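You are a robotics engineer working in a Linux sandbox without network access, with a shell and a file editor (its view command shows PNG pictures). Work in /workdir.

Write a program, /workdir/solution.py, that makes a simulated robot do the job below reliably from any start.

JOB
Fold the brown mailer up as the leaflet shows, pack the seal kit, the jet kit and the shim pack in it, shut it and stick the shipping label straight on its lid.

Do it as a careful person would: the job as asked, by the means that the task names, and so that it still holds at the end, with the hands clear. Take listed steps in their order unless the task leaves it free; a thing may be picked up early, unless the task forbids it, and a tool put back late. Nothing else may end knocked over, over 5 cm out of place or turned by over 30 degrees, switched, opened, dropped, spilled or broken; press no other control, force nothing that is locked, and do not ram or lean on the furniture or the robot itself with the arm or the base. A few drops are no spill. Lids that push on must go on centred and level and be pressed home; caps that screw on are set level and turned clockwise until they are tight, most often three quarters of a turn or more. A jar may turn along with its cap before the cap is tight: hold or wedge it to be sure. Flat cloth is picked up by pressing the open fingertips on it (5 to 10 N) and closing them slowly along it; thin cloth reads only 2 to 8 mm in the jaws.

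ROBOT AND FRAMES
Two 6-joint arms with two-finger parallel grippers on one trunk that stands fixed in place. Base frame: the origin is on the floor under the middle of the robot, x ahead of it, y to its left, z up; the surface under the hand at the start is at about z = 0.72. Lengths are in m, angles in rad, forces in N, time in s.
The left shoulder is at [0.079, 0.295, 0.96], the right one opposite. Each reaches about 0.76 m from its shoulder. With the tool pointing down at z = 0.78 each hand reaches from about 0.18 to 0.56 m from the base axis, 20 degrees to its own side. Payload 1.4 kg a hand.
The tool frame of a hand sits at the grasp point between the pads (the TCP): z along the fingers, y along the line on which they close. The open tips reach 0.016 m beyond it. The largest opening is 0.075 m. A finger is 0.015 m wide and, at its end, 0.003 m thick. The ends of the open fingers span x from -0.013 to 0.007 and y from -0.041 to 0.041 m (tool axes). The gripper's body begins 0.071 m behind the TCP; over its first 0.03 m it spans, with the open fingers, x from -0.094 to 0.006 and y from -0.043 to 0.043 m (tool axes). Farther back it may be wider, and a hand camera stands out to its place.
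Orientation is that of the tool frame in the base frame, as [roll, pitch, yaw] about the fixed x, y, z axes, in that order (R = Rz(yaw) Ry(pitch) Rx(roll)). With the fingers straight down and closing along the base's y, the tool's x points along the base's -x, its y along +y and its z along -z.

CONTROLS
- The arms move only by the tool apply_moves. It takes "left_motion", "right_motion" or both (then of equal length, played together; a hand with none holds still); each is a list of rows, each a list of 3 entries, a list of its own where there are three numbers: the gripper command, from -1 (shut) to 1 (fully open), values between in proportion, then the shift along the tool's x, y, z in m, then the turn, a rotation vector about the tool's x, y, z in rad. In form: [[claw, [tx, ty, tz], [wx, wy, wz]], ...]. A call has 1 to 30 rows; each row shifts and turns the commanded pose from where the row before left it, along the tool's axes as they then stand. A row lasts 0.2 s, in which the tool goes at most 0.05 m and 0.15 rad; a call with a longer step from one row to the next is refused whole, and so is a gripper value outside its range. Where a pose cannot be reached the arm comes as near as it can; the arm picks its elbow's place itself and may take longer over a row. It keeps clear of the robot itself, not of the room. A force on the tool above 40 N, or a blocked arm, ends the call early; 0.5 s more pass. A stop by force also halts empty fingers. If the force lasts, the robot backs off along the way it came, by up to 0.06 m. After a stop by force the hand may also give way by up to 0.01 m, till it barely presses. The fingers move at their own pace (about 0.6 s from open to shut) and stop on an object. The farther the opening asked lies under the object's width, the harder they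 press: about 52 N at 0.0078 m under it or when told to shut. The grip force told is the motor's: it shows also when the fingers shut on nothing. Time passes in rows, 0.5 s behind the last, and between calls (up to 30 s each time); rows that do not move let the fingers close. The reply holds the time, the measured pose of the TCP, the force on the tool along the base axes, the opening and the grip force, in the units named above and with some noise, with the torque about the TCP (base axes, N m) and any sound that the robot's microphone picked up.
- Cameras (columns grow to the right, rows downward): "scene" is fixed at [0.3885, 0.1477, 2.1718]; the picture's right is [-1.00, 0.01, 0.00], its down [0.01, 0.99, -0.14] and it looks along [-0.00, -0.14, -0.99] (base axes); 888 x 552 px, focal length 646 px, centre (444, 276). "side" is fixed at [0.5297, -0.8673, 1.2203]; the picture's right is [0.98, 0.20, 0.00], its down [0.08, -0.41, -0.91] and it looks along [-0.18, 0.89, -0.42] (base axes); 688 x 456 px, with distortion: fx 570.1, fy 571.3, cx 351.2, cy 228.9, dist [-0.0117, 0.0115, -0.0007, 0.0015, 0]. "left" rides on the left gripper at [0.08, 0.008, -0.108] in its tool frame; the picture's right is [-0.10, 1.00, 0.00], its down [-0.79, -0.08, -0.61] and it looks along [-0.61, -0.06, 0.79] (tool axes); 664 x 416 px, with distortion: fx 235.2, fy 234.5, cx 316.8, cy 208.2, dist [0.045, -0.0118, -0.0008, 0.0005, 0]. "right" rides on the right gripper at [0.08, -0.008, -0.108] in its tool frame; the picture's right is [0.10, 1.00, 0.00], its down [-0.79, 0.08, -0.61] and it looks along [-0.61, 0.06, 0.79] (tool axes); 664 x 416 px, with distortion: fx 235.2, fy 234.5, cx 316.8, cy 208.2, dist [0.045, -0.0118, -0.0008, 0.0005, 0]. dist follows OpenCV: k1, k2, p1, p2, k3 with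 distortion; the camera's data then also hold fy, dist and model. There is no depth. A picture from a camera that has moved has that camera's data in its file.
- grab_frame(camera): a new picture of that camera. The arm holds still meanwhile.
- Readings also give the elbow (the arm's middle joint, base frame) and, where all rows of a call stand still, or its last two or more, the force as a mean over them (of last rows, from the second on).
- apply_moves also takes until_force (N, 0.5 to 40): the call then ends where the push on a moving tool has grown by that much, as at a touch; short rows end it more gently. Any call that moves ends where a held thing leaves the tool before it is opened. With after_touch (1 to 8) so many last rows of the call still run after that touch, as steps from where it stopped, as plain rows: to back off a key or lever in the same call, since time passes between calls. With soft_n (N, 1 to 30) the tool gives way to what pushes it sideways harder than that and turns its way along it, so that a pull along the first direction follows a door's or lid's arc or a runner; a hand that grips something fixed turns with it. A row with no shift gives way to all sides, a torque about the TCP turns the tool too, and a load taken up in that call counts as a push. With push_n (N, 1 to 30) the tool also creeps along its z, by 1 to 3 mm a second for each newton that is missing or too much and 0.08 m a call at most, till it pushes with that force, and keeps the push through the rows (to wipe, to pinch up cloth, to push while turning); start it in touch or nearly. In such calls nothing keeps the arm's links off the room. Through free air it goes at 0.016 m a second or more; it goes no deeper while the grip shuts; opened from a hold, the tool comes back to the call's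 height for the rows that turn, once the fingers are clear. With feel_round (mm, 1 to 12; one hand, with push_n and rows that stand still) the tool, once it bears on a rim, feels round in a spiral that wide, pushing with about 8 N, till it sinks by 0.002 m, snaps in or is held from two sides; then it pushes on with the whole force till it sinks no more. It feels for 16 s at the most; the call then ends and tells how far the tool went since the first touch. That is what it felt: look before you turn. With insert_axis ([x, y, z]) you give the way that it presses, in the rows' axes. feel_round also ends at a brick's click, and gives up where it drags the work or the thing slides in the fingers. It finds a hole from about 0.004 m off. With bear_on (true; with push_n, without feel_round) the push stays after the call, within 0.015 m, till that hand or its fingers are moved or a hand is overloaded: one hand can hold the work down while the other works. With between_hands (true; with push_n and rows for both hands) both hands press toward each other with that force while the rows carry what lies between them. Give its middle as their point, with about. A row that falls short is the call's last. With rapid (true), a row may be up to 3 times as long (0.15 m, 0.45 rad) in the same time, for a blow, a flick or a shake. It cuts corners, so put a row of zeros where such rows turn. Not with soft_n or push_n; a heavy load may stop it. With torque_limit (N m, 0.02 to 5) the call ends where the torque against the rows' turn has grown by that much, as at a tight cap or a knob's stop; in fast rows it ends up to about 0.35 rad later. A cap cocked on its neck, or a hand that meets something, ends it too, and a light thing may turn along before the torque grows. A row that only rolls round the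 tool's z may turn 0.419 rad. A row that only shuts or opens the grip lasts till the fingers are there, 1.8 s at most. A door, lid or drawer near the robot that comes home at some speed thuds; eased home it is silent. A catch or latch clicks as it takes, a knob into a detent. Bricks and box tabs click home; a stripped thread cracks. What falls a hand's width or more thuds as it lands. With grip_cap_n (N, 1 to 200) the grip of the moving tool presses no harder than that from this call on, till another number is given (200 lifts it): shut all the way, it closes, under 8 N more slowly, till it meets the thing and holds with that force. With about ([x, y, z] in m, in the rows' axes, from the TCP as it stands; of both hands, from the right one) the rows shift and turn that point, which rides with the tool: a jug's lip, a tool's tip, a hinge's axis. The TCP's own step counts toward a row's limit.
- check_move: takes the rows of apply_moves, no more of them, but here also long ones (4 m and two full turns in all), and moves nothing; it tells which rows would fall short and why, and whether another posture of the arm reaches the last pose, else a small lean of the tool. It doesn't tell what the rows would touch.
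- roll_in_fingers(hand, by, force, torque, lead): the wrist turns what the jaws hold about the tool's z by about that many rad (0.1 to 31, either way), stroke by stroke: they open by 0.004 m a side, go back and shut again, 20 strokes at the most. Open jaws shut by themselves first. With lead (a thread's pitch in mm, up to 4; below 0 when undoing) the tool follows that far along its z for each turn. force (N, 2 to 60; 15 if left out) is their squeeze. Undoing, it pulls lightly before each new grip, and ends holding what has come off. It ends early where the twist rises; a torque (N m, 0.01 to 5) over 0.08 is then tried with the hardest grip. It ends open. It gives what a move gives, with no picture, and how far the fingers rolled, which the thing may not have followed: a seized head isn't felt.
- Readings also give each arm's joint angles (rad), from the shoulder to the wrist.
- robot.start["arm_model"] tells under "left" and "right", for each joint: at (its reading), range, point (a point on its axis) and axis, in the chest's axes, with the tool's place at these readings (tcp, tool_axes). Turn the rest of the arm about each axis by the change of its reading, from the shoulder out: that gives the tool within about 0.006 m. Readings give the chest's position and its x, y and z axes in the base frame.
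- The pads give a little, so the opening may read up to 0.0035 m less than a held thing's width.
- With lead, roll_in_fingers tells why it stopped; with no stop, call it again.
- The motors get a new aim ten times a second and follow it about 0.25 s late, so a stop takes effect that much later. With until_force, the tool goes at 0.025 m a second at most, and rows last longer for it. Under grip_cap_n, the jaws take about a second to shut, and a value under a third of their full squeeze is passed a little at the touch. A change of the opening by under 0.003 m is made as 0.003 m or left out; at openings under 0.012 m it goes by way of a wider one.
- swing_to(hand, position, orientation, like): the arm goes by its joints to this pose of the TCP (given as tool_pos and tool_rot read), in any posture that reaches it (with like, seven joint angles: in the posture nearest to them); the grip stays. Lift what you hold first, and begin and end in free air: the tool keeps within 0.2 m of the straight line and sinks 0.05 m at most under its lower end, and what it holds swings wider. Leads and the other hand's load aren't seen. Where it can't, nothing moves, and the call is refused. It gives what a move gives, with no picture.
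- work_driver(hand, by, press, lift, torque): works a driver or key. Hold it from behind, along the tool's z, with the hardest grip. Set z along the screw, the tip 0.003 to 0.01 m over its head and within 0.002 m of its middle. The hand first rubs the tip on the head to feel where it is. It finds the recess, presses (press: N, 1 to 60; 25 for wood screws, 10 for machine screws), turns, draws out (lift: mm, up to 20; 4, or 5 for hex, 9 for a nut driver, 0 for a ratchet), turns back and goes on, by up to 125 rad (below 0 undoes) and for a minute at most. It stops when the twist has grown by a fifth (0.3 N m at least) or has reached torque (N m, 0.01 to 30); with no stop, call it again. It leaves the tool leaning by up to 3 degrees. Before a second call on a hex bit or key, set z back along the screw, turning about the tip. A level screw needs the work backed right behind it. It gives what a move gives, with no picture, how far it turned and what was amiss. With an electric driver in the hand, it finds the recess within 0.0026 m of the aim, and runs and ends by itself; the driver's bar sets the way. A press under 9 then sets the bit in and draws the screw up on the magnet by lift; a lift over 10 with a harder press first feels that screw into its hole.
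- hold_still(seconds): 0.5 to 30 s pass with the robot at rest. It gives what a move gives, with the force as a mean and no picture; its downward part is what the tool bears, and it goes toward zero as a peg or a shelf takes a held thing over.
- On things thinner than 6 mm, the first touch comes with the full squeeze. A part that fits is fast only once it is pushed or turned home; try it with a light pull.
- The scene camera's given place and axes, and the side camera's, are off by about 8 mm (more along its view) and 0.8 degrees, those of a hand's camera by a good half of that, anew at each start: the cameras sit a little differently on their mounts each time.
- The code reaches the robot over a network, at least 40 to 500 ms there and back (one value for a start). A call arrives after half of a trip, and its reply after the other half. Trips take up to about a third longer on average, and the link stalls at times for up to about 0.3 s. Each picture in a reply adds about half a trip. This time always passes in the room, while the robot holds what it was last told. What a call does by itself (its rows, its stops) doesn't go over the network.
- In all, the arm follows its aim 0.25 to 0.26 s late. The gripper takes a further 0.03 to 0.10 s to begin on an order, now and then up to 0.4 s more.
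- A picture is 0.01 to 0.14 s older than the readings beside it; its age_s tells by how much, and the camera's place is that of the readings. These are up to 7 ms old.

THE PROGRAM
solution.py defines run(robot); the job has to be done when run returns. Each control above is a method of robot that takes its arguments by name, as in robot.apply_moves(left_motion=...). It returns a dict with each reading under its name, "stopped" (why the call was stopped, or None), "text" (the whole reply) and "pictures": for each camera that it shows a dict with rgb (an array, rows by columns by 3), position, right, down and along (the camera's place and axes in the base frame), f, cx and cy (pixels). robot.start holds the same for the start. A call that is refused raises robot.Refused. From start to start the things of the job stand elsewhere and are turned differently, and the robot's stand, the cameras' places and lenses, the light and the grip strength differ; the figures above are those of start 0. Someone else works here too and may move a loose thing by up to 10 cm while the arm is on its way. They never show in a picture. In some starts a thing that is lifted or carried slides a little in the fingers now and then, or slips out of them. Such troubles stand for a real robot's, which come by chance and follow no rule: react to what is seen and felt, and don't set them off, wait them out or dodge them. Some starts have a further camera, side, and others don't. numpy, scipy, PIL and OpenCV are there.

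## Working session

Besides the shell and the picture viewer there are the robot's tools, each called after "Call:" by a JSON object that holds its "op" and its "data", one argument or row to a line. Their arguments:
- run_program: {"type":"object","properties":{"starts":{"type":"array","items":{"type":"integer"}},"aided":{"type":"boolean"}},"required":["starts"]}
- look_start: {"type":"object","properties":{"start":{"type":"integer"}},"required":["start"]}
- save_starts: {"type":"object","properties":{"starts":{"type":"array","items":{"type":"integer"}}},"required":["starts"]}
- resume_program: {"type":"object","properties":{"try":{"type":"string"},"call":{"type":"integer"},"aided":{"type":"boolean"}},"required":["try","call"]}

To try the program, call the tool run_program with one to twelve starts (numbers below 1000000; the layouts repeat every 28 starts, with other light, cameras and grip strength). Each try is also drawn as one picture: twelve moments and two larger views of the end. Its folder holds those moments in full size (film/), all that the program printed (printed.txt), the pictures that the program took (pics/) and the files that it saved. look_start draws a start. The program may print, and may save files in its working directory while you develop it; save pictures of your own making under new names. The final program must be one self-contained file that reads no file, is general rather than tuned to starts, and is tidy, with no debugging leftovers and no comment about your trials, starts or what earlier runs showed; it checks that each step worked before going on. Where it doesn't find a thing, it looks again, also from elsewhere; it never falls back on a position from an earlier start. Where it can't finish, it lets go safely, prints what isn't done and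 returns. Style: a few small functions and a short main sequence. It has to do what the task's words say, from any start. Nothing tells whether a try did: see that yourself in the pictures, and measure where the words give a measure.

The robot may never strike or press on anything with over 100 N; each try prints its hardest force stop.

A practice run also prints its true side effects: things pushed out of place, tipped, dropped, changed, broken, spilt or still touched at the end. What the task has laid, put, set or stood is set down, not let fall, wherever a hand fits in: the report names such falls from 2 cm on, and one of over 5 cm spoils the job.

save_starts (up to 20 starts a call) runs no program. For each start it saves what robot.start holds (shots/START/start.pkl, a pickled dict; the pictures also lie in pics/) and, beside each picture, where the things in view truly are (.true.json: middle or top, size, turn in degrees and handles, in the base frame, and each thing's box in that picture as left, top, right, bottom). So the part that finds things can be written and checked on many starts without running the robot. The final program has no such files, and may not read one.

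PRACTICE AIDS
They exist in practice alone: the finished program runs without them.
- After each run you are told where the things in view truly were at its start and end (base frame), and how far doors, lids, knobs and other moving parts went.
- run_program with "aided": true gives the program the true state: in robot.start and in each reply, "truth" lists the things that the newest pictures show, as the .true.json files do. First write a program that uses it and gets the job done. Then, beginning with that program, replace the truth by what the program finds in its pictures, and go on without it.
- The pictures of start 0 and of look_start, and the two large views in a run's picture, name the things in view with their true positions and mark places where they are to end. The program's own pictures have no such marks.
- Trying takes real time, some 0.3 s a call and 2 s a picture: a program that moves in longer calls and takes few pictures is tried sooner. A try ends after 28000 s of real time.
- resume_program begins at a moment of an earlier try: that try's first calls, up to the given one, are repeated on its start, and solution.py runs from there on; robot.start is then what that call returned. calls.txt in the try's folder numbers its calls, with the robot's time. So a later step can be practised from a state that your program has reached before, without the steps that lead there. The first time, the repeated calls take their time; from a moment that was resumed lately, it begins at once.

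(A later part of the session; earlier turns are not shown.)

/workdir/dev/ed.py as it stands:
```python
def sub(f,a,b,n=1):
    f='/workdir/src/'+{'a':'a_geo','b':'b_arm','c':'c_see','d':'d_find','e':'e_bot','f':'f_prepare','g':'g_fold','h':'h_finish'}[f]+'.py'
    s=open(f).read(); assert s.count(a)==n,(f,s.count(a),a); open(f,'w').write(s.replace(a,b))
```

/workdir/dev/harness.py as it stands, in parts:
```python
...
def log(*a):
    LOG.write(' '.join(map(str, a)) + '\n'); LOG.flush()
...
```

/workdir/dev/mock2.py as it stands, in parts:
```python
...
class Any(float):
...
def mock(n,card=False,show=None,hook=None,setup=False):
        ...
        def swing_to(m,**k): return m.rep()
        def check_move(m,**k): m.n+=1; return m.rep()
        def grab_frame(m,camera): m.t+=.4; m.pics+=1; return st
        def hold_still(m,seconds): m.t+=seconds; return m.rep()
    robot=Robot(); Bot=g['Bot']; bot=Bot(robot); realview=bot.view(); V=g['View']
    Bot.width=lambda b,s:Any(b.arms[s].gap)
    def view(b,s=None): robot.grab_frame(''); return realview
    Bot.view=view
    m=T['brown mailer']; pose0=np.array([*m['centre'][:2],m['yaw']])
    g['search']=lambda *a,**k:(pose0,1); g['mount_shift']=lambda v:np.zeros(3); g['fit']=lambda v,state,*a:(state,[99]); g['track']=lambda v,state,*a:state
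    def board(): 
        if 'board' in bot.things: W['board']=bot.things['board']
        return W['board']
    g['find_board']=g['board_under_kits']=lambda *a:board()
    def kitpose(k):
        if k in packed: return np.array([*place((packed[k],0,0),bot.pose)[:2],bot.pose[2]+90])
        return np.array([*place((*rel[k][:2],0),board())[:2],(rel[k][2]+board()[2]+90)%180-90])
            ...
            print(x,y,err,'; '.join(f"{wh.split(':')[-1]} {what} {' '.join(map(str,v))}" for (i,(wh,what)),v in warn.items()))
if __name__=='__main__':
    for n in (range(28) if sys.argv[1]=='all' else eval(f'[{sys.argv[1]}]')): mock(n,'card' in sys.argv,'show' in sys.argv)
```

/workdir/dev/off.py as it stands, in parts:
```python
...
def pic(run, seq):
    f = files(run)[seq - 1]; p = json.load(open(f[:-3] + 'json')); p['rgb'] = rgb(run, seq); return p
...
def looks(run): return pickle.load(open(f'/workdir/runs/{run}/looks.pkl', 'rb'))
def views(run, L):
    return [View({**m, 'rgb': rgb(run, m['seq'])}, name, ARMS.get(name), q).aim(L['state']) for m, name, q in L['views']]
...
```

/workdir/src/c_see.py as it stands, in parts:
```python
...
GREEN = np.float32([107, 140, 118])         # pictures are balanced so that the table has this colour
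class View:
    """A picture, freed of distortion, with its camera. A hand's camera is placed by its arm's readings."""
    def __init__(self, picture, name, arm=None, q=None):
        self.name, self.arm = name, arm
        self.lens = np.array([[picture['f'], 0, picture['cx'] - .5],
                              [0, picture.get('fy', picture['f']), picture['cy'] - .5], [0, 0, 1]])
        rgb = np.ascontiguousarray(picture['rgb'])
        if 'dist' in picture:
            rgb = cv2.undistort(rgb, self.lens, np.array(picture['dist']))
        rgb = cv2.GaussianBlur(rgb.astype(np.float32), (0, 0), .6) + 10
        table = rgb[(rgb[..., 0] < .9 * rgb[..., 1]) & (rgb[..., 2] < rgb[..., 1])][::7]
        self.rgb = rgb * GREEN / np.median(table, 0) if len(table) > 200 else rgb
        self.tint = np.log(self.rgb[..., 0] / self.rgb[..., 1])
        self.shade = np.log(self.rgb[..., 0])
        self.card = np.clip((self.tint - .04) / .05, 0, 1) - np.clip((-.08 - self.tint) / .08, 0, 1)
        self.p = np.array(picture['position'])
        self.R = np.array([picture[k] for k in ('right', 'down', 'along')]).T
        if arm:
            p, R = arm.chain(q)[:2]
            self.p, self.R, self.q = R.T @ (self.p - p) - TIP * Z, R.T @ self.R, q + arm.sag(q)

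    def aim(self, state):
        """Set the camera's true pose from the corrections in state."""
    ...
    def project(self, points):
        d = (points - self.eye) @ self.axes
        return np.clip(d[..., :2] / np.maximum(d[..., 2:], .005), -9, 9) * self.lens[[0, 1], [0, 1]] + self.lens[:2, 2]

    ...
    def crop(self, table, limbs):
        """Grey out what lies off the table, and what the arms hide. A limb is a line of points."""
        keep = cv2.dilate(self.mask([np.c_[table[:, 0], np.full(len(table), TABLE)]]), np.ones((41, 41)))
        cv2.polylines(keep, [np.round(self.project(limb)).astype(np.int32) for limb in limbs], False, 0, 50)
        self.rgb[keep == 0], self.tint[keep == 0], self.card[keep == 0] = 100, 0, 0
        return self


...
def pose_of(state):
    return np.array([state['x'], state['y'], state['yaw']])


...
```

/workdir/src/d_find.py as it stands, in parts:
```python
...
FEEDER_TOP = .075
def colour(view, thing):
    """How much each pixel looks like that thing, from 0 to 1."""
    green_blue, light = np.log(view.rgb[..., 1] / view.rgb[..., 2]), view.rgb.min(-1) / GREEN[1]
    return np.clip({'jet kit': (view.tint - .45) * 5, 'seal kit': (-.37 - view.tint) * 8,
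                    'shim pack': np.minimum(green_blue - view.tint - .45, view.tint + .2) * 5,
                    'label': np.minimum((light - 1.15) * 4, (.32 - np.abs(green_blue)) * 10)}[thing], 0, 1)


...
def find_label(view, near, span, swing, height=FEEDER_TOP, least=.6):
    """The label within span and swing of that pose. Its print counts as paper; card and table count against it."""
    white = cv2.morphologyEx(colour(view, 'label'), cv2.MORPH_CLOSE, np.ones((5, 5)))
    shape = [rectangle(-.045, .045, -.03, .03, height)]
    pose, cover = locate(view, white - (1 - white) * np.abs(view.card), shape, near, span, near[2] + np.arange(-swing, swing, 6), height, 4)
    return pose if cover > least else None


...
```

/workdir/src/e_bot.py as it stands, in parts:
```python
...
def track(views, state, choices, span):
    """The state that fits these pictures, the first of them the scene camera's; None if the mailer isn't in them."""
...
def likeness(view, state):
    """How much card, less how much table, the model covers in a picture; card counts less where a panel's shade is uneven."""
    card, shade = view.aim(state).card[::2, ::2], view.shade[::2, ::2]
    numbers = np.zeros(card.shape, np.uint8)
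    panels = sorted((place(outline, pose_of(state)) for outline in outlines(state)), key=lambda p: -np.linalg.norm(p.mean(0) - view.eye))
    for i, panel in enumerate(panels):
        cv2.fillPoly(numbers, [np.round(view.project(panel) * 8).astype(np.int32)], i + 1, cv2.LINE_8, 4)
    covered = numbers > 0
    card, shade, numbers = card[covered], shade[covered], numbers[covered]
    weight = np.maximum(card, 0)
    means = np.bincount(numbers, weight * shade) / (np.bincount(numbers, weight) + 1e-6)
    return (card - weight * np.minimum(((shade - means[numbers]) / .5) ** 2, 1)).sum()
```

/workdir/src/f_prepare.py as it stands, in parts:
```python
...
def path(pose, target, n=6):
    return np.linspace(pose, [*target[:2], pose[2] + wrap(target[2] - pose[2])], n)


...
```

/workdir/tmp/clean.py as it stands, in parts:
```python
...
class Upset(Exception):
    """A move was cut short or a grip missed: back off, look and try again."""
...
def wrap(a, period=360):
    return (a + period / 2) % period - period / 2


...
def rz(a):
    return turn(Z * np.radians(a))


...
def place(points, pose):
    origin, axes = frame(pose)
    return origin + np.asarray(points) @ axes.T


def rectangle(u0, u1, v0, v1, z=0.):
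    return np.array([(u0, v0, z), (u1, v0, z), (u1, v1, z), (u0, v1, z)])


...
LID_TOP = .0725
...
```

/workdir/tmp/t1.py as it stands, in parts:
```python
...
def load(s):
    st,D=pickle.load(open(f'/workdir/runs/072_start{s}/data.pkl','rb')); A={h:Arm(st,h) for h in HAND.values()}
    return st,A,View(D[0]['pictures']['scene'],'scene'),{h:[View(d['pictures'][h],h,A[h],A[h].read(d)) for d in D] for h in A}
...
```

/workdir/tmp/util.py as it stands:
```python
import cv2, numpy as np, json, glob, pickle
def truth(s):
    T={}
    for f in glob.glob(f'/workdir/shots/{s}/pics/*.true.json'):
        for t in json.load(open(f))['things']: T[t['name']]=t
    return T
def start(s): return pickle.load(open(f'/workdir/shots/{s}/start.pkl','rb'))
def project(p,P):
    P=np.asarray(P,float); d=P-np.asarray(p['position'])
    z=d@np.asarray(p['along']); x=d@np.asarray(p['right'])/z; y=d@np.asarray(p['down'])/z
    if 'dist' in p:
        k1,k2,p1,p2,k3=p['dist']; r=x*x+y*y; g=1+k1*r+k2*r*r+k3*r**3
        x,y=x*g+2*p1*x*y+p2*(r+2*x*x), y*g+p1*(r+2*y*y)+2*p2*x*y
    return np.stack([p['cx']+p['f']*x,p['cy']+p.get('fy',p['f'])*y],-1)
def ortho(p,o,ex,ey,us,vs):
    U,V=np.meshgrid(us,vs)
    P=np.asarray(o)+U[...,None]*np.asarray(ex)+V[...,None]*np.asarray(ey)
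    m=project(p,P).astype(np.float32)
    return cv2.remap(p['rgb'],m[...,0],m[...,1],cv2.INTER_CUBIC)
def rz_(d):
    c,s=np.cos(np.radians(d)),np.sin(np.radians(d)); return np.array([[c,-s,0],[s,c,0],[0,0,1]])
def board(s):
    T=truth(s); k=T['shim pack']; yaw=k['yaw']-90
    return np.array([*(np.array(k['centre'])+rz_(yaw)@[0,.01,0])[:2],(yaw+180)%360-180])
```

View /workdir/tmp/chroma.png

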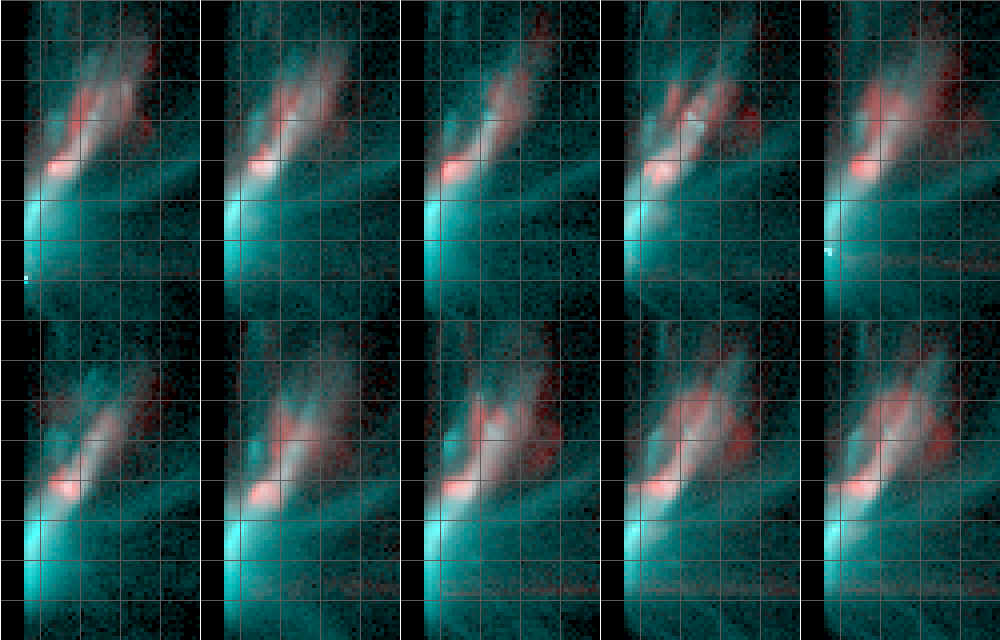

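```bash
cd /workdir/dev; nproc; cat > evl.py <<'E'
"""tracker against truth on saved looks: evl.py RUN [first look]"""
from off import *
from multiprocessing import Pool
cv2.setNumThreads(1)
def one(a):
    run,i=a; L=looks(run)[i]; new=track(views(run,L),L['state'],L['choices'],L['span']); T=L['truth']
    if not new: return run,i,None,{}
    t=T['brown mailer']; e=np.r_[(pose_of(new)[:2]-t['centre'][:2])*1000,wrap(new['yaw']-t['yaw'])]
    return run,i,e,{k:(new[k],T[k]['now'],T[k]['n']<L['n']-3) for c in L['choices'] for k in c[0] if k in T}
if __name__=='__main__':
    jobs=[(os.path.basename(os.path.dirname(f)),i) for f in sorted(glob.glob(f'/workdir/runs/{sys.argv[1]}_*/looks.pkl')) for i in range(int(sys.argv[2]),len(pickle.load(open(f,'rb'))))]
    R=Pool(4).map(one,jobs); E={}; bad=[]
    for run,i,e,d in R:
        if e is None: bad.append(f'{run[9:]}#{i} none'); continue
        if abs(e[2])>3 or np.abs(e[:2]).max()>16: bad.append(f'{run[9:]}#{i} {e.round(0)}')
        for k,(a,b,old) in d.items():
            n=k.replace('left ','').replace('right ',''); E.setdefault(n,[]).append(a-b)
            if abs(a-b)>9: bad.append(f"{run[9:]}#{i} {''.join(w[0] for w in k.split())} {a:.0f}({b:.0f}{'?'*old})")
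    print(len(R),'looks;',*[f'{k} {np.median(v):.1f}±{np.percentile(np.abs(v-np.median(v)),80):.1f};' for k,v in E.items()]); print(len(bad),'; '.join(bad)[:2500])
E
time python evl.py 081 0
```

```text
2
322 looks; inner wall -0.5±3.3; back ear 0.4±1.9; back wall -0.4±2.4; front wall 0.4±1.0; front ear 0.1±6.4; outer wall 0.1±1.1; wall top 0.0±8.2; lid 3.7±0.7; wing 1.4±7.1; tuck -7.2±3.2;
19 13#17 lfe 80(92); 18#24 rwt 8(40); 18#24 riw 34(70); 2#18 lfe 80(92); 2#25 rwt 83(92); 23#21 lfe 80(92); 24#15 rfe 80(92); 25#18 lfe 70(91); 4#18 rfe 80(92); 4#31 lw 72(82); 5#16 rfe 80(92); 5#20 bw 37(87?); 5#23 low 20(11); 5#23 lwt 2(39); 5#23 liw 26(73); 5#23 bw 38(90?); 8#28 rw 95(84); 8#32 l 33(91?); 8#32 t 56(88?)
real	2m29.181s
user	4m49.064s
sys	0m2.373s
```

```bash
cd /workdir/dev; cat > /tmp/x.py <<'E'
from ed import sub
sub('c', """        self.card = np.clip((self.tint - .04) / .05, 0, 1) - np.clip((-.08 - self.tint) / .08, 0, 1)
""", """        self.warmth = np.log(self.rgb[..., 1] / self.rgb[..., 2])
        self.card = np.clip((self.tint - .04) / .05, 0, 1) - np.clip((-.08 - self.tint) / .08, 0, 1)
""")
sub('e', """    card, shade = view.aim(state).card[::2, ::2], view.shade[::2, ::2]
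""", """    card, shade = view.aim(state).card[::2, ::2], view.shade[::2, ::2]
    card = card - np.maximum(card, 0) * np.clip((.23 - view.warmth[::2, ::2]) * 30, 0, 1.5)     # pale wood is no card
""")
sub('d', """    green_blue, light = np.log(view.rgb[..., 1] / view.rgb[..., 2]), view.rgb.min(-1) / GREEN[1]
""", """    light = view.rgb.min(-1) / GREEN[1]
""")
sub('d', "np.minimum(green_blue - view.tint", "np.minimum(view.warmth - view.tint")
sub('d', "np.abs(green_blue)", "np.abs(view.warmth)")
sub('c', "self.rgb[keep == 0], self.tint[keep == 0], self.card[keep == 0] = 100, 0, 0", """for image in self.rgb, self.tint, self.warmth, self.card:
            image[keep == 0] = 0""")
E
PYTHONPATH=. python /tmp/x.py; time python evl.py 081 0
```

```text
322 looks; inner wall -0.5±3.3; back ear 0.4±1.9; back wall -0.4±2.4; front wall 0.4±1.0; front ear 0.0±6.3; outer wall 0.1±1.1; wall top 0.0±8.2; lid 3.7±0.7; wing 0.5±4.0; tuck -7.2±3.6;
16 13#17 lfe 80(92); 18#24 rwt 8(40); 18#24 riw 34(70); 2#18 lfe 80(92); 2#25 rwt 83(92); 23#21 lfe 80(92); 24#15 rfe 80(92); 25#18 lfe 70(91); 4#18 rfe 80(92); 4#31 lw 72(82); 5#16 rfe 80(92); 5#20 bw 37(87?); 5#23 low 20(11); 5#23 lwt 2(39); 5#23 liw 26(73); 5#23 bw 38(90?)
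real	3m10.083s
user	6m8.108s
sys	0m2.388s
```

```bash
cd /workdir/dev; ./lg 081_start8 15 17 | cut -c1-170 | tail -42; python - <<'E'
from off import *
run='081_start8'; L=looks(run)[32]; st=L['new']
v=View(pic(run,125),'scene').aim(st)
target=np.array([*place((.02,0,0),pose_of(st))[:2],st['yaw']+90])
seen=find_label(v,target,.03,18,LID_TOP+.044); print(target,seen)
im=pic(run,125)['rgb'][...,::-1].copy(); k=5
c=v.project(place([(0,0,.07)],target))[0].astype(int); o=c-[90,60]
im=cv2.resize(im[o[1]:o[1]+120,o[0]:o[0]+180],None,fx=k,fy=k,interpolation=cv2.INTER_CUBIC)
for pose,col in((target,(255,0,0)),(seen,(255,0,255))):
    p=(v.project(place(rectangle(-.045,.045,-.03,.03,LID_TOP+.044),pose))-o+.5)*k-.5
    cv2.polylines(im,[p.round().astype(np.int32)],True,col,1)
cv2.imwrite('/workdir/tmp/a.png',im)
E
```

```text
==== 15 shut the lid call 371 sim 836 real 1898
375 842s lower_lid:1434 R 11,40,209 e-1,3,3 F-3,3,2 w0 M6,4,1/-0
376 846s lower_lid:1436 R 13,-39,150 e1,4,5 F-3,-0,4 w0 M6,4,1/-0 rw=88 lw=88 lwt=88 LID=44 TK=84
   LOOK#31 pic120 410,1/-91.2 moved -1,1/-0.6 err -6,7/-0.2 LID 45>47(44)
380 852s act:1451 L -18,42,95 e-3,5,-1 F-0,-2,6 w0 M7,10,1/1 liw=92 LID=51 TK=70
381 854s act:1453 R 11,-67,153 e-1,1,3 F-2,0,1 w0 M7,10,1/1 TK=51
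382 857s act:1455 R 16,-44,104 e4,-1,-3 F2,-5,2 w0 M8,12,1/2 LID=53 TK=107
383 859s act:1456 R 18,-45,74 e6,6,3 F4,-4,4 w0 L -21,47,83 e-6,16,-3 F0,5,7 w0 M8,12,1/2 LID=66 TK=111
384 861s act:1458 R 30,-81,131 e-2,1,-1 F-0,1,-1 w0 L -25,57,71 e-10,29,-2 F-1,1,14 w0 M8,5,1/4 TK=104
385 866s act:1461 R 36,-36,150 e1,-1,-3 F1,-2,-2 w0 M8,5,1/4 LID=91
386 867s act:1462 L -17,27,150 e-2,-0,-4 F0,2,-0 w0 M9,-2,1/4 TK=88
   LOOK#32 pic123 403,-2/-86.7 moved -8,-3/4.5 err -5,6/0.3 LID 90>89(91?) TK 90>95(88?)
==== 16 stick the label on call 387 sim 870 real 1979
391 876s peel_label:1481 R 392,0,164 e-2,-1,-1 F-1,-2,-1 w30 M6,5,1/-0
    find_label right pic124 457,-403/26
395 886s peel_label:1498 R 421,-16,161 e-2,-1,-4 F-0,1,-2 w0 M6,5,1/-0
396 890s aim_label:1509 R 19,-33,123 e-1,-0,0 F-0,0,1 w0 M6,5,1/-0
    find_label scene pic125 397,-37/-91
397 UPSET stick_label:1532 the right hand cannot reach M6,5,1/-0
==== FAILED 16 Upset('the right hand cannot reach')
TRUTH row=90 F=89 rfe=90 rwt=79 rbe=90 B=91 riw=100 low=90 lfe=90 rw=89 lbe=90 liw=92 lw=89 lwt=88 LID=91 TK=88
[ 0.40405668 -0.0218189   3.28063825] [ 0.38305668 -0.0218189  -2.71936175]
```

View /workdir/tmp/a.png

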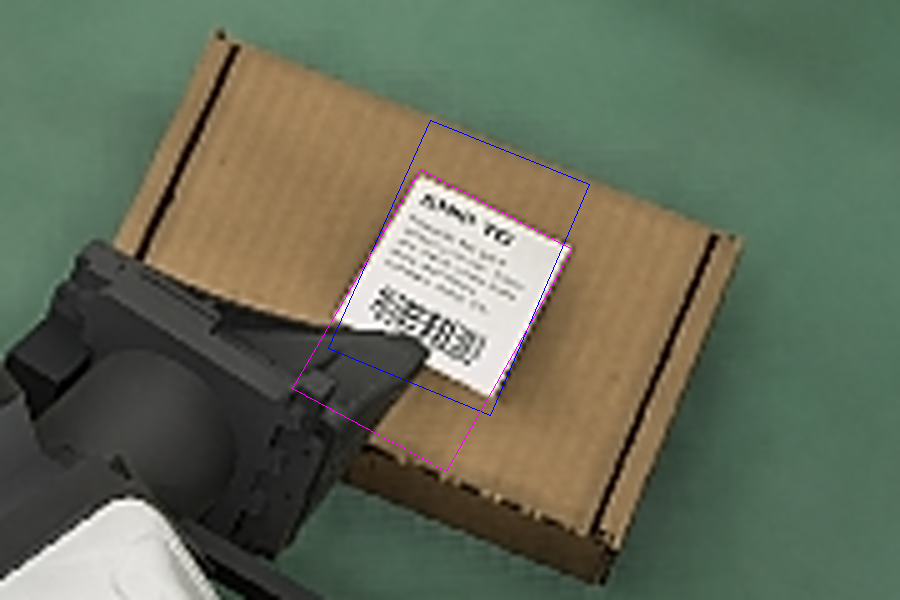

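```bash
cd /workdir/dev; cat > /tmp/x.py <<'E'
from ed import sub
sub('d', "def find_label(view, near, span, swing, height=FEEDER_TOP, least=.6):", "def find_label(view, near, span, swing, height=FEEDER_TOP, least=.6, length=.09):")
sub('d', "rectangle(-.045, .045, -.03, .03, height)", "rectangle(-.045, length - .045, -.03, .03, height)")
sub('h', """    seen = find_label(bot.view(), target, .03, 18, LID_TOP + .044)
    if seen is None:
        raise Upset('the label is not in the hand')
    twist = target[2] - seen[2]
    return np.array([*(target + rz(twist) @ (target - seen))[:2], target[2] + twist])
""", """    seen = find_label(bot.view(), target, .03, 18, LID_TOP + .04, length=.066)     # its free end droops
    if seen is None:
        raise Upset('the label is not in the hand')
    aside = (rz(-seen[2]) @ (target - seen))[1]
    return np.array([*place(aside * V, target)[:2], 2 * target[2] - seen[2]])
""")
E
PYTHONPATH=. python /tmp/x.py; python - <<'E'
from off import *
run='081_start8'; L=looks(run)[32]; st=L['new']
v=View(pic(run,125),'scene').aim(st)
target=np.array([*place((.02,0,0),pose_of(st))[:2],st['yaw']+90])
for l in (.06,.066,.072): print(target,find_label(v,target,.03,18,LID_TOP+.04,length=l))
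E
cat ../src/g_fold.py
```

```text
[ 0.40405668 -0.0218189   3.28063825] [ 0.41305668 -0.0228189  -0.71936175]
[ 0.40405668 -0.0218189   3.28063825] [ 0.40805668 -0.0228189  -0.71936175]
[ 0.40405668 -0.0218189   3.28063825] [ 0.40205668 -0.0228189  -2.71936175]
# ---------------------------------------------------------------- folding

def press(bot, s, u, v, R, gap, force):
    """Hold the blank down with the fingertips."""
    bot.move(s, bot.rise(s, .12) + [at((u, v, .12), R, gap), at((u, v, .018), R, gap), at((u, v, .003), R, gap, pace=.01),
                                    at((u, v, .003), R, gap, force=-force * Z)])


def straddle(bot, s, hinge, out, length, top, cap=12):
    """Raise a flap that lies flat: one finger bears on its crease, the other grips its edge, and the hand tips over."""
    gap, push = min(OPEN, length + .012), .012

    def lean(angle):
        aside = max(0, -angle) * slant
        return across(s, angle, aside) if out[0] else along(s, aside, angle)

    def outer(d, z, angle=7, **options):
        return at(hinge + out * d + Z * z, lean(angle), gap, out, **options)

    def inner(angle, **options):
        return at(hinge + out * (length - gap - push) + Z * .0027, lean(angle), gap, -out, **options)

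    for slant in .35, .5, .65, .8, .95:
        if bot.reaches(s, inner(-top).shifted(-.012 * out + .015 * Z)):
            break
    bot.move(s, bot.rise(s, .1) + [outer(length + .008, .08), outer(length + .008, .012),
                                   outer(length + .008, -.001, force=-2 * Z, pace=.008)])
    for force in np.arange(3, 13, 1.5):
        bot.move(s, [outer(length - push, -.001, force=-2 * Z - force * out, rows=2)])
        slid = length - (bot.felt(s, out) - hinge) @ out
        if slid > .003:
            break
    hinge = hinge - slid * out
    seated = inner(2, force=-19 * Z - 2 * out, rows=3)
    seated.contact *= .3
    try:
        bot.move(s, [seated, replace(seated, gap=gap - .005)], cap=cap)
        tipped = inner(-top, force=-19 * Z, grip=0)
        bot.move(s, [inner(a, force=-19 * Z - out, grip=gap - .008) for a in (2, -4)] +
                 [inner(-10, force=-19 * Z, grip=0), tipped, replace(tipped, rows=2)])
        bot.move(s, [inner(-top, force=-8 * Z, grip=OPEN, rows=2), inner(-top, grip=OPEN)], cap=200)
    except Upset:
        bot.move(s, [bot.here(s, gap=OPEN, rows=2)], cap=200)
    bot.move(s, [bot.here(s, .015 * Z), outer(length + .006, .06, 5, grip=OPEN)])


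def bend_inner_wall(bot, s):
    name = HAND[s] + ' inner wall'

    def act():
        straddle(bot, s, np.array([s * .181, 0, 0]), s * U, .0695 * cos(bot.state[name] * .8), 36)
        bot.state[name] += 11

    bot.until(lambda: bot.state[name] > 17, act, [angles(name, 0, 60)], f'the {name} does not lift', 5)


def fold_over(bot, s, hinge, out, length, lean):
    """Get a finger under a lifted ear, and sweep the ear right over and flat."""
    def finger(d, z, angle, gap=OPEN, **options):
        return at(hinge + out * d + Z * z, lean(angle), gap, out, **options)

    def push(a):
        return 3.2 * (Z * cos(a) - out * sin(a))

    def arc(a, angle=10, gap=.038, share=1., **options):
        r = length - .022
        return finger(r * cos(a) + HALF * sin(a), HALF + r * sin(a) - HALF * cos(a), angle, gap, force=share * push(a), **options)

    bot.move(s, [finger(length + .008, .1, 25), finger(length + .008, .03, 25), finger(length + .006, .005, 30),
                 finger(length - .016, .006, 30, pace=.012, force=.5 * push(60)),
                 finger(length * cos(40) - .013, length * sin(40) - .018, 30, pace=.012, force=.8 * push(50)),
                 arc(60, 25, .05, pace=.012), arc(85, 15, pace=.015, rows=2)])
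    bot.move(s, [arc(a) for a in (100, 115, 130)])
    bot.move(s, [arc(145), arc(160), arc(178, share=1.8, rows=4)])
    bot.move(s, [arc(165, share=.5, rows=2), arc(140, share=.3), finger(-.022, .1, 10, .038)])


def fold_back_ear(bot, s):
    name, hinge = HAND[s] + ' back ear', np.array([s * .1, .09, 0])

    def act():
        if bot.state[name] < 9:
            straddle(bot, s, hinge, s * U, .058, 40, 10)
            bot.state[name] += 12
        else:
            press(bot, -s, -s * .06, .06, along(-s, 22), OPEN, 20)
            fold_over(bot, s, hinge, s * U, .058, lambda a: across(s, a, max(0, a - 5) * .8))
            bot.state[name] = 92

    bot.until(lambda: bot.state[name] > 72, act, [angles(name, 0, 130)], f'the {name} does not fold', 6)


def ear_grip(s, wall, front, gap=0, down=0, inward=0, **options):
    """The hand at a back ear, with the back wall at that angle."""
    tip = np.array([s * .099, .0615, HALF]) + .054 * (V * cos(wall + 45) + Z * sin(wall + 45))
    return at(tip, across(s, 0, front), gap, force=-down * Z - s * inward * U, **options)


def take_ear(bot, s, wall, front, aside=0):
    opened = ear_grip(s, wall, front, .06).shifted(s * aside * U)
    over = opened.shifted(.05 * Z - .01 * V, R=across(s, 0, front + 8))
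    bot.move(s, bot.rise(s) + [over.shifted(.02 * Z), over, opened, replace(opened, rows=2), ear_grip(s, wall, front, rows=4)], cap=200)
    if not .001 < bot.width(s) < .006:
        raise Upset('missed the ear')


def turn_wall(s, start, end, front):
    return [ear_grip(s, a, front + a - start + 4 * min(1, (a - start) / 10), down=4) for a in np.linspace(start, end, 6)]


def leave_ear(bot, s):
    bot.move(s, [bot.here(s, gap=.03, rows=3), bot.here(s, (s * .01, -.03, .05), gap=.03)])


def front_wall_x(bot):
    """Where the blank must lie for a finger to reach the table in front of it."""
    return max(.4, table_front(bot) + .16)


def rolling_y(bot):
    """Nearer to the robot the feeder is less in the way, and the blank lies more to the middle."""
    return min(bot.line, max(.02, bot.line - .038))


def crease_back_wall(bot):
    """Stand the back wall up by its ears, hand over hand, so that it stays part of the way up, and slide the blank on."""
    def act():
        take_ear(bot, 1, bot.state['back wall'], -6)
        bot.move(1, turn_wall(1, bot.state['back wall'], 48, -6))
        bot.state['back wall'] = 46
        take_ear(bot, -1, 46, 4, .012)
        bot.state.update(zip(POSE_SPREAD, (front_wall_x(bot), bot.line, SQUARE)))
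        bot.go({s: [ear_grip(s, 47, front, down=1, rows=rows) for rows in (8, 2)] for s, front in ((1, 45), (-1, 5))})
        leave_ear(bot, 1)
        bot.move(-1, turn_wall(-1, 46, 90, 4))
        bot.move(1, bot.rise(1) + [at((.2, .02, .14), across(1, 15, 15), .06)])
        bot.move(-1, [ear_grip(-1, a, a - 42, down=4) for a in (80, 70, 60, 50)])
        leave_ear(bot, -1)
        bot.state['back wall'] = 39

    choices = [angles('back wall', 0, 70)] + [angles(side + ' back ear', 60, 120) for side in HAND.values()]
    bot.until(lambda: bot.state['back wall'] > 27, act, choices, 'the back wall does not rise')


def pinch(name, folds, u, v, toward, back, gap=0, z=0, **options):
    """The jaws about a panel at (u, v) of the flat blank; the fingers point toward, the hand's back points back."""
    R, t = panel_frames(folds)[name]
    return at(t + R @ [u, v, z], R @ np.c_[-back, np.cross(back, toward), toward], gap, **options)


def overfold_front_wall(bot, s):
    """Pinch the lifted front wall, turn it inwards and press it down on the base, so that it springs back to upright."""
    def grip(a, gap=0, lag=0, **options):
        way = pinch('front wall', {'front wall': a}, s * .03, -.1175, V * cos(15) - s * U * sin(15), -s * U * cos(15) - V * sin(15))
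        return at(way.tip, rx(lag) @ way.R, gap, -V * sin(a) - Z * cos(a), **options)

    def bear(a, lean, force, back=0, gap=.032, **options):
        return at(on_panel('front wall', {'front wall': a}, s * .03, -.1175, -HALF), rx(41 - lean) @ grip(131).R, gap, -V,
                  force=-force * Z + back * V, **options)

    start = max(bot.state['front wall'], 58)
    if bot.state['front wall'] < 50:
        bot.move(s, bot.rise(s) + [at((s * .03, v, z), grip(58).R, .05, -V, pace=pace)
                                   for v, z, pace in ((-.142, .06, .035), (-.135, .013, .02), (-.118, .011, .008))])
        bot.move(s, [grip(a, lag=a - 58, rows=2) for a in (30, 45, 58)] + [grip(58, rows=2, force=-4 * Z)])
    else:
        opened = replace(grip(start), gap=.04)
        bot.move(s, bot.rise(s) + [opened.shifted(.05 * Z), opened, replace(opened, rows=3), grip(start, rows=4)])
    if not .001 < bot.width(s) < .007:
        raise Upset('missed the front wall')
    bot.move(s, [grip(a, force=-5 * Z) for a in np.linspace(start, 90, 4)[1:]])
    pulled = grip(90, force=-2 * Z - 2 * V, pace=.02)
    bot.move(s, [pulled, replace(pulled, rows=2)], (max(.345, table_front(bot) + .085), rolling_y(bot), bot.state['yaw']))
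    x, y, _ = place(bot.felt(s) - grip(90).tip, bot.pose)
    bot.state.update({'x': x, 'y': y, 'front wall': 129})
    bot.move(s, [grip(a, force=-6 * Z) for a in (90, 100, 110, 120, 131, 131)])
    bot.look(sides=(-s,))
    press(bot, -s, -s * .117, .036, across(-s, 0, 18), OPEN, 20)
    bot.state.update({'front wall': 92, 'left front ear': -40, 'right front ear': -40})
    bot.move(s, [bear(131, 41, 6, 3.5, 0, rows=2), bear(133, 41, 6, 4, .01, rows=2), bear(136, 38, 7, 4.5, .02, rows=2)])
    bot.move(s, [bear(139, 28, 9, 4.5), bear(141, 10, 14, 5)])
    bot.move(s, [bear(146, 8, 24, 5, rows=2), bear(150, 8, 32, 4, rows=2), bear(152, 8, 32, 3, rows=10)])
    for a in 160, 168:
        bot.move(s, [bear(a, 8, 30, 2, rows=15)])
    bot.move(s, [bear(165, 8, 12, 1, rows=2), bear(150, 8, 4, 1), bear(130, 8, 2, 1), bear(110, 5, 1, 1), bear(92, 0, 0),
                 bear(84, 0, 0, 0, .05), at((s * .03, -.0615, .13), bear(88, 0, 0).R, .05)])


def fold_front_wall(bot):
    def act():
        if bot.state['front wall'] > 16:
            if bot.state['x'] < .428:
                bring_mailer(bot, .442)
            return overfold_front_wall(bot, s)
        if not front_wall_x(bot) - .014 < bot.state['x'] < .445:
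            bring_mailer(bot, front_wall_x(bot))
        straddle(bot, s, np.array([s * .04, -.0615, 0]), -V, .071 - bot.state['front wall'] / 4000, 38)
        bot.state['front wall'] += 11

    s = 1 if bot.line < .01 else -1
    choices = [angles('front wall', 0, 120), [{side + ' front ear': a for side in HAND.values()} for a in range(-70, 11, 10)]]
    bot.until(lambda: bot.state['front wall'] > 87, act, choices, 'the front wall does not stay up', 7)


def fold_front_ear(bot, s):
    name = HAND[s] + ' front ear'

    def grip(a, gap=0, depth=.018, r=.038, **options):
        wall = np.interp(a, [24, 50], [bot.state['front wall'], min(bot.state['front wall'], 87)])
        return pinch(name, {'front wall': wall, name: a}, s * (.1 + r), depth - .13, V, s * U, gap, **options)

    def act():
        press(bot, -s, -s * .155, 0, across(-s, 0, 10), .03, 12)
        start = max(bot.state[name], 24)
        if bot.state[name] < 0:
            bot.move(s, [grip(20, OPEN, depth, .014, z=-.028, pace=pace) for depth, pace in ((-.06, .035), (.018, .02))])
            bot.move(s, [grip(20, .06, z=-.004), grip(24, rows=4)])
        else:
            bot.move(s, [grip(start, .06, -.06), grip(start, .06), grip(start, .06, rows=3), grip(start, rows=4)])
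        if not .001 < bot.width(s) < .007:
            raise Upset('missed the ear')
        bot.move(s, [grip(a, force=-1.5 * Z) for a in np.linspace(start, 165, 11)] + [grip(165, rows=8)])
        bot.move(s, [grip(a) for a in np.linspace(165, 95, 5)] + [grip(95, .03, rows=3), grip(95, .03, -.05)])
        bot.state[name] = 91

    bot.until(lambda: bot.state[name] > 70, act, [angles(name, -70, 125), angles('front wall', 75, 100)], f'the {name} does not fold')


def side_folds(s, outer, top, inner):
    return {f'{HAND[s]} {name}': a for name, a in (('outer wall', outer), ('wall top', top), ('inner wall', inner))}


def roll_finger(s, outer, bend, lean, gap, r=.038, normal=3, tangent=0):
    """The inner finger on the inner wall's outside, r from its crease, while the side is rolled up."""
    top, slope, share = np.interp(bend, [0, 55, 140, 180], [0, 14, 95, 90]), outer + bend, np.clip((outer - 15) / 60, 0, 1)
    tip = on_panel(HAND[s] + ' inner wall', side_folds(s, outer, top, bend - top), s * (.181 + r), -.015 + .023 * share, -HALF)
    force = normal * (Z * cos(slope) - s * U * sin(slope)) + tangent * (Z * sin(slope) + s * U * cos(slope))
    return at(tip + s * U * .003 * np.clip((180 - slope) / 60, 0, 1), across(s, lean, 25 + 14 * share), gap, -s * U,
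              force=force, pace=.014)


def clamp(s, gap, force=0, z=.015, v=.022, **options):
    return at((s * .102, v, z), across(s, -4, 40), gap, force=-force * Z, palm=.09, **options)


def roll_side(bot, s, holder, anchor):
    """Scoop the side up and roll its inner wall over the ears. holder(wall, push) gives the other hand's waypoint."""
    def scoop(u, z, **options):
        return at((s * u, -.015, z), across(s, 42, 25), 0, **options)

    inward = -s * U
    bot.go({s: [scoop(.2635, .1), scoop(.2655, .014), scoop(.2635, .006, rows=2), scoop(.2385, .006, pace=.012),
                scoop(.2215, .018, pace=.01, force=1.5 * Z + 2 * inward), scoop(.2035, .03, pace=.012, force=2 * Z + 2 * inward)],
            -s: [holder(85, 0)] * 3 + [holder(85, 2)]}, {-s: anchor})
    for wall, push, stages in [
            (85, 3, [(15, 45, 38, 0), (25, 42, 34, 0), (35, 42, 30, 0), (50, 42, 25, 0, .034), (65, 40, 20, 0, .03), (78, 42, 15, .03, .026)]),
            (86, 4, [(88, 55, 10, .05, .026, 4), (90, 75, 8, .06, .028, 5, 1)]),
            (88, 4, [(90, 95, 6, .065, .034, 5, 1), (90, 115, 4, .065, .042, 5, 1)]),
            (89, 0, [(90, 130, 2, .06, .046, 4), (90, 145, 0, .05, .05, 4)]),
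            (89, 0, [(90, 160, -2, .035, .052, 3), (90, 172, -4, .02, .052, 1)])]:
        bot.go({s: [roll_finger(s, *stage) for stage in stages], -s: [holder(wall, push)]}, {-s: anchor})
    bot.state.update({**side_folds(s, 90, 85, 95), 'back wall': 90, 'front wall': 90})
    bot.move(s, [clamp(s, .02, 0, .02, rows=2), clamp(s, 0, 0, .02, rows=6)], cap=25)
    if bot.width(s) > .02:
        raise Upset('the inner wall did not go in')


def latch_side(bot, s):
    """Squeeze the double wall to bring its tabs over their slots, and press it down with the palm till they click."""
    clicks = bot.clicks
    bot.move(s, [clamp(s, .014, 0, .02, rows=3), clamp(s, .014, rows=2), clamp(s, .014, 10, rows=3)])
    for force, squeeze in (23, 28), (26, 35), (28, 40), (29, 45), (30, 45), (31, 50), (31, 35), (31, 50):
        if bot.clicks > clicks:
            break
        with suppress(Upset):
            bot.move(s, [clamp(s, .014, 12, rows=3), clamp(s, 0, 12, rows=6), clamp(s, 0, force, rows=3)], cap=squeeze)
            bot.move(s, [clamp(s, .014, force, rows=6)])
    bot.move(s, [clamp(s, .014, rows=3), clamp(s, .03, rows=3), clamp(s, .03, 0, .1, -.02)], cap=200)


def side_choices(s):
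    return [[side_folds(s, *folds) for folds in [(90, 85, 95), (0, 0, 20), (15, 5, 30), (35, 20, 45), (50, 40, 60), (70, 55, 80)]],
            angles('back wall', 30, 95)]


def side_stands(bot, s):
    outer = bot.state[HAND[s] + ' outer wall']
    if 25 < outer < 80:
        raise GiveUp(f'the {HAND[s]} side has sprung open')
    return outer >= 80 and bot.state['back wall'] > 80


def fold_left_side(bot):
    """The right hand holds the back wall up by its right ear while the left hand rolls the left side."""
    def act():
        anchor, start = bot.pose, bot.state['back wall']
        take_ear(bot, 1, start, start - 41)
        bot.move(1, turn_wall(1, start, 82, start - 41))
        bot.state['back wall'] = 83
        bot.look(angles('back wall', 70, 95), sides=(-1,))
        roll_side(bot, -1, lambda wall, push: ear_grip(1, wall, wall - 38, down=4, inward=push, rows=3), anchor)
        latch_side(bot, -1)
        bot.move(1, [ear_grip(1, 89, 51, .03, rows=3), ear_grip(1, 89, 51, .03).shifted((0, -.03, .08))], anchor)

    bot.until(lambda: side_stands(bot, -1), act, side_choices(-1), 'the left side does not lock')


def wall_grip(gap=0, z=.035, **options):
    return at((-.101, .005, z), across(-1, -3, 32), gap, **options)


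def take_wall(bot):
    bot.move(-1, bot.rise(-1) + [wall_grip(.04, .11), wall_grip(.04), wall_grip(.04, rows=2), wall_grip(rows=5)], cap=10)
    if not .005 < bot.width(-1) < .016:
        raise Upset('missed the side wall')


def carry_box(bot, target):
    """Slide the box, which the left hand holds by its side wall."""
    poses = path(bot.pose, target, 3)
    if not near(poses[0], target, .008, 2):
        ways = [wall_grip(force=-1.5 * Z, pace=.012, rows=2).seen_from(pose) for pose in [*poses, poses[-1]]]
        bot.state.update(zip(POSE_SPREAD, poses[-1]))
        bot.move(-1, [way.shifted(-TABLE * Z) for way in ways], WORLD)


def leave_wall(bot, pose=None):
    bot.move(-1, [wall_grip(rows=2), wall_grip(.04, rows=3), wall_grip(.04, .11)], pose, cap=200)


def fold_right_side(bot):
    """The left hand holds the finished side, clear of the feeder, while the right hand rolls the right side."""
    def act():
        take_wall(bot)
        x, y = rim_of(FEEDER, bot.things['label'])
        carry_box(bot, np.array([.395, max(bot.line, (y + np.interp(x, [.43, .46, .5, .7], [.44, .38, .38, .18])).max()), SQUARE]))
        anchor = bot.pose
        bot.move(-1, [wall_grip(force=-8 * Z)])
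        bot.look(sides=(1,))
        roll_side(bot, 1, lambda wall, push: wall_grip(force=-8 * Z + .6 * push * U, rows=3), anchor)
        nearer = V * min(0, -bot.state['y'])  # an arm that is stretched out cannot press hard
        bot.move(-1, [wall_grip(force=-2 * Z)], anchor)
        bot.state['y'], anchor = bot.state['y'] + nearer[1], anchor + nearer
        bot.go({s: [way, replace(way, rows=3)] for s, way in
                ((1, clamp(1, 0, 0, .02, pace=.012)), (-1, wall_grip(force=-2 * Z, pace=.012)))}, {-1: anchor})
        bot.move(-1, [wall_grip(force=-8 * Z)], anchor)
        latch_side(bot, 1)
        leave_wall(bot, anchor)

    bot.until(lambda: side_stands(bot, 1), act, side_choices(1), 'the right side does not lock')


def bring_box(bot):
    """Stand the box where both hands reach it well."""
    target = np.array([.415, 0, SQUARE])

    def act():
        bot.stand_back([1], *target[:2])
        take_wall(bot)
        carry_box(bot, target)
        leave_wall(bot)

    bot.until(lambda: near(bot.pose, target, .012, 4), act, [angles('lid', -20, 20)], 'the box does not move')
```

```bash
cd /workdir/dev; cat > /tmp/x.py <<'E'
from ed import sub
sub('h', """    aside = (rz(-seen[2]) @ (target - seen))[1]
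    return np.array([*place(aside * V, target)[:2], 2 * target[2] - seen[2]])
""", """    aside, twist = (rz(-seen[2]) @ (target - seen))[1:]
    return np.array([*place(aside * V, target)[:2], target[2] + twist * (abs(twist) > 7)])
""")
E
PYTHONPATH=. python /tmp/x.py; cd ..; dev/build "OPT.update()"; time dev/mockall 2>&1 | cut -c1-220 | tail -32; cat dev/sm
```

```text
16:   !! step 13 fold the wings: GiveUp('the right wing does not fold') 
17:   !! step 13 fold the wings: GiveUp('the right wing does not fold') 
18:   !! step 13 fold the wings: GiveUp('the right wing does not fold') 
19:   !! step 13 fold the wings: GiveUp('the right wing does not fold') 
20:   !! step 13 fold the wings: GiveUp('the right wing does not fold') 
21:   !! step 13 fold the wings: GiveUp('the right wing does not fold') 
22:   !! step 13 fold the wings: GiveUp('the right wing does not fold') 
23:   !! step 13 fold the wings: GiveUp('the right wing does not fold') 
24:   !! step 13 fold the wings: GiveUp('the right wing does not fold') 
25:   !! step 13 fold the wings: GiveUp('the right wing does not fold') 
26:   !! step 13 fold the wings: GiveUp('the right wing does not fold') 
27:   !! step 13 fold the wings: GiveUp('the right wing does not fold') 
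 0:t=704 1:t=692 2:t=700 3:t=702 4:t=697 5:t=698 6:t=707 7:t=707 8:t=702 9:t=697 10:t=702 11:t=687 12:t=687 13:t=708 14:t=698 15:t=706 16:t=705 17:t=702 18:t=681 19:t=702 20:t=700 21:t=702 22:t=702 23:t=701 24:t=703 25:t
23:   2 drag:f170 slab 33 -1 10/12 7
25:   6 overfold_front_wall:g181 arms 12 4/5 8 5
0:   6 overfold_front_wall:g185 arms 12 3/10 8 5
1:   6 overfold_front_wall:g185 arms 11 3/10 8 5
3:   6 overfold_front_wall:g185 arms 11 3/10 8 5
6:   6 overfold_front_wall:g185 arms 11 3/10 8 5
7:   6 overfold_front_wall:g185 arms 10 3/10 8 5
13:   6 overfold_front_wall:g185 arms 11 3/10 8 5
15:   6 overfold_front_wall:g185 arms 11 3/10 8 5
17:   6 overfold_front_wall:g185 arms 11 3/10 8 5
21:   6 overfold_front_wall:g185 arms 11 3/10 8 5
24:   6 overfold_front_wall:g185 arms 11 3/10 8 5
25:   6 overfold_front_wall:g185 arms 9 2/10 8 5
2:   9 roll_side:g252 board 6 -1 body 16/25
10:   9 roll_side:g252 board 5 -1 fing 16/25
13:   9 roll_side:g252 board 6 -1 body 16/25
16:   9 roll_side:g252 board 4 -1 fing 16/25
23:   9 roll_side:g252 board 3 -1 fing 16/25
27:   9 roll_side:g252 board 8 -1 fing 16/25
#!/bin/bash
# summary of a run's log: dev/sm RUN_START [first step]
sed -n "/==== ${2:-0} /,\$p" /workdir/runs/$1*/log.txt | grep -E "====|LOOK|SURVEY|!!|UPSET|raise|find_|check|REFUSED|Error|TRUTH" | grep -v "None | stops" | sed 's/ cpu.*//' | cut -c1-${3:-170}
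real	1m53.244s
user	3m43.268s
sys	0m0.654s
```

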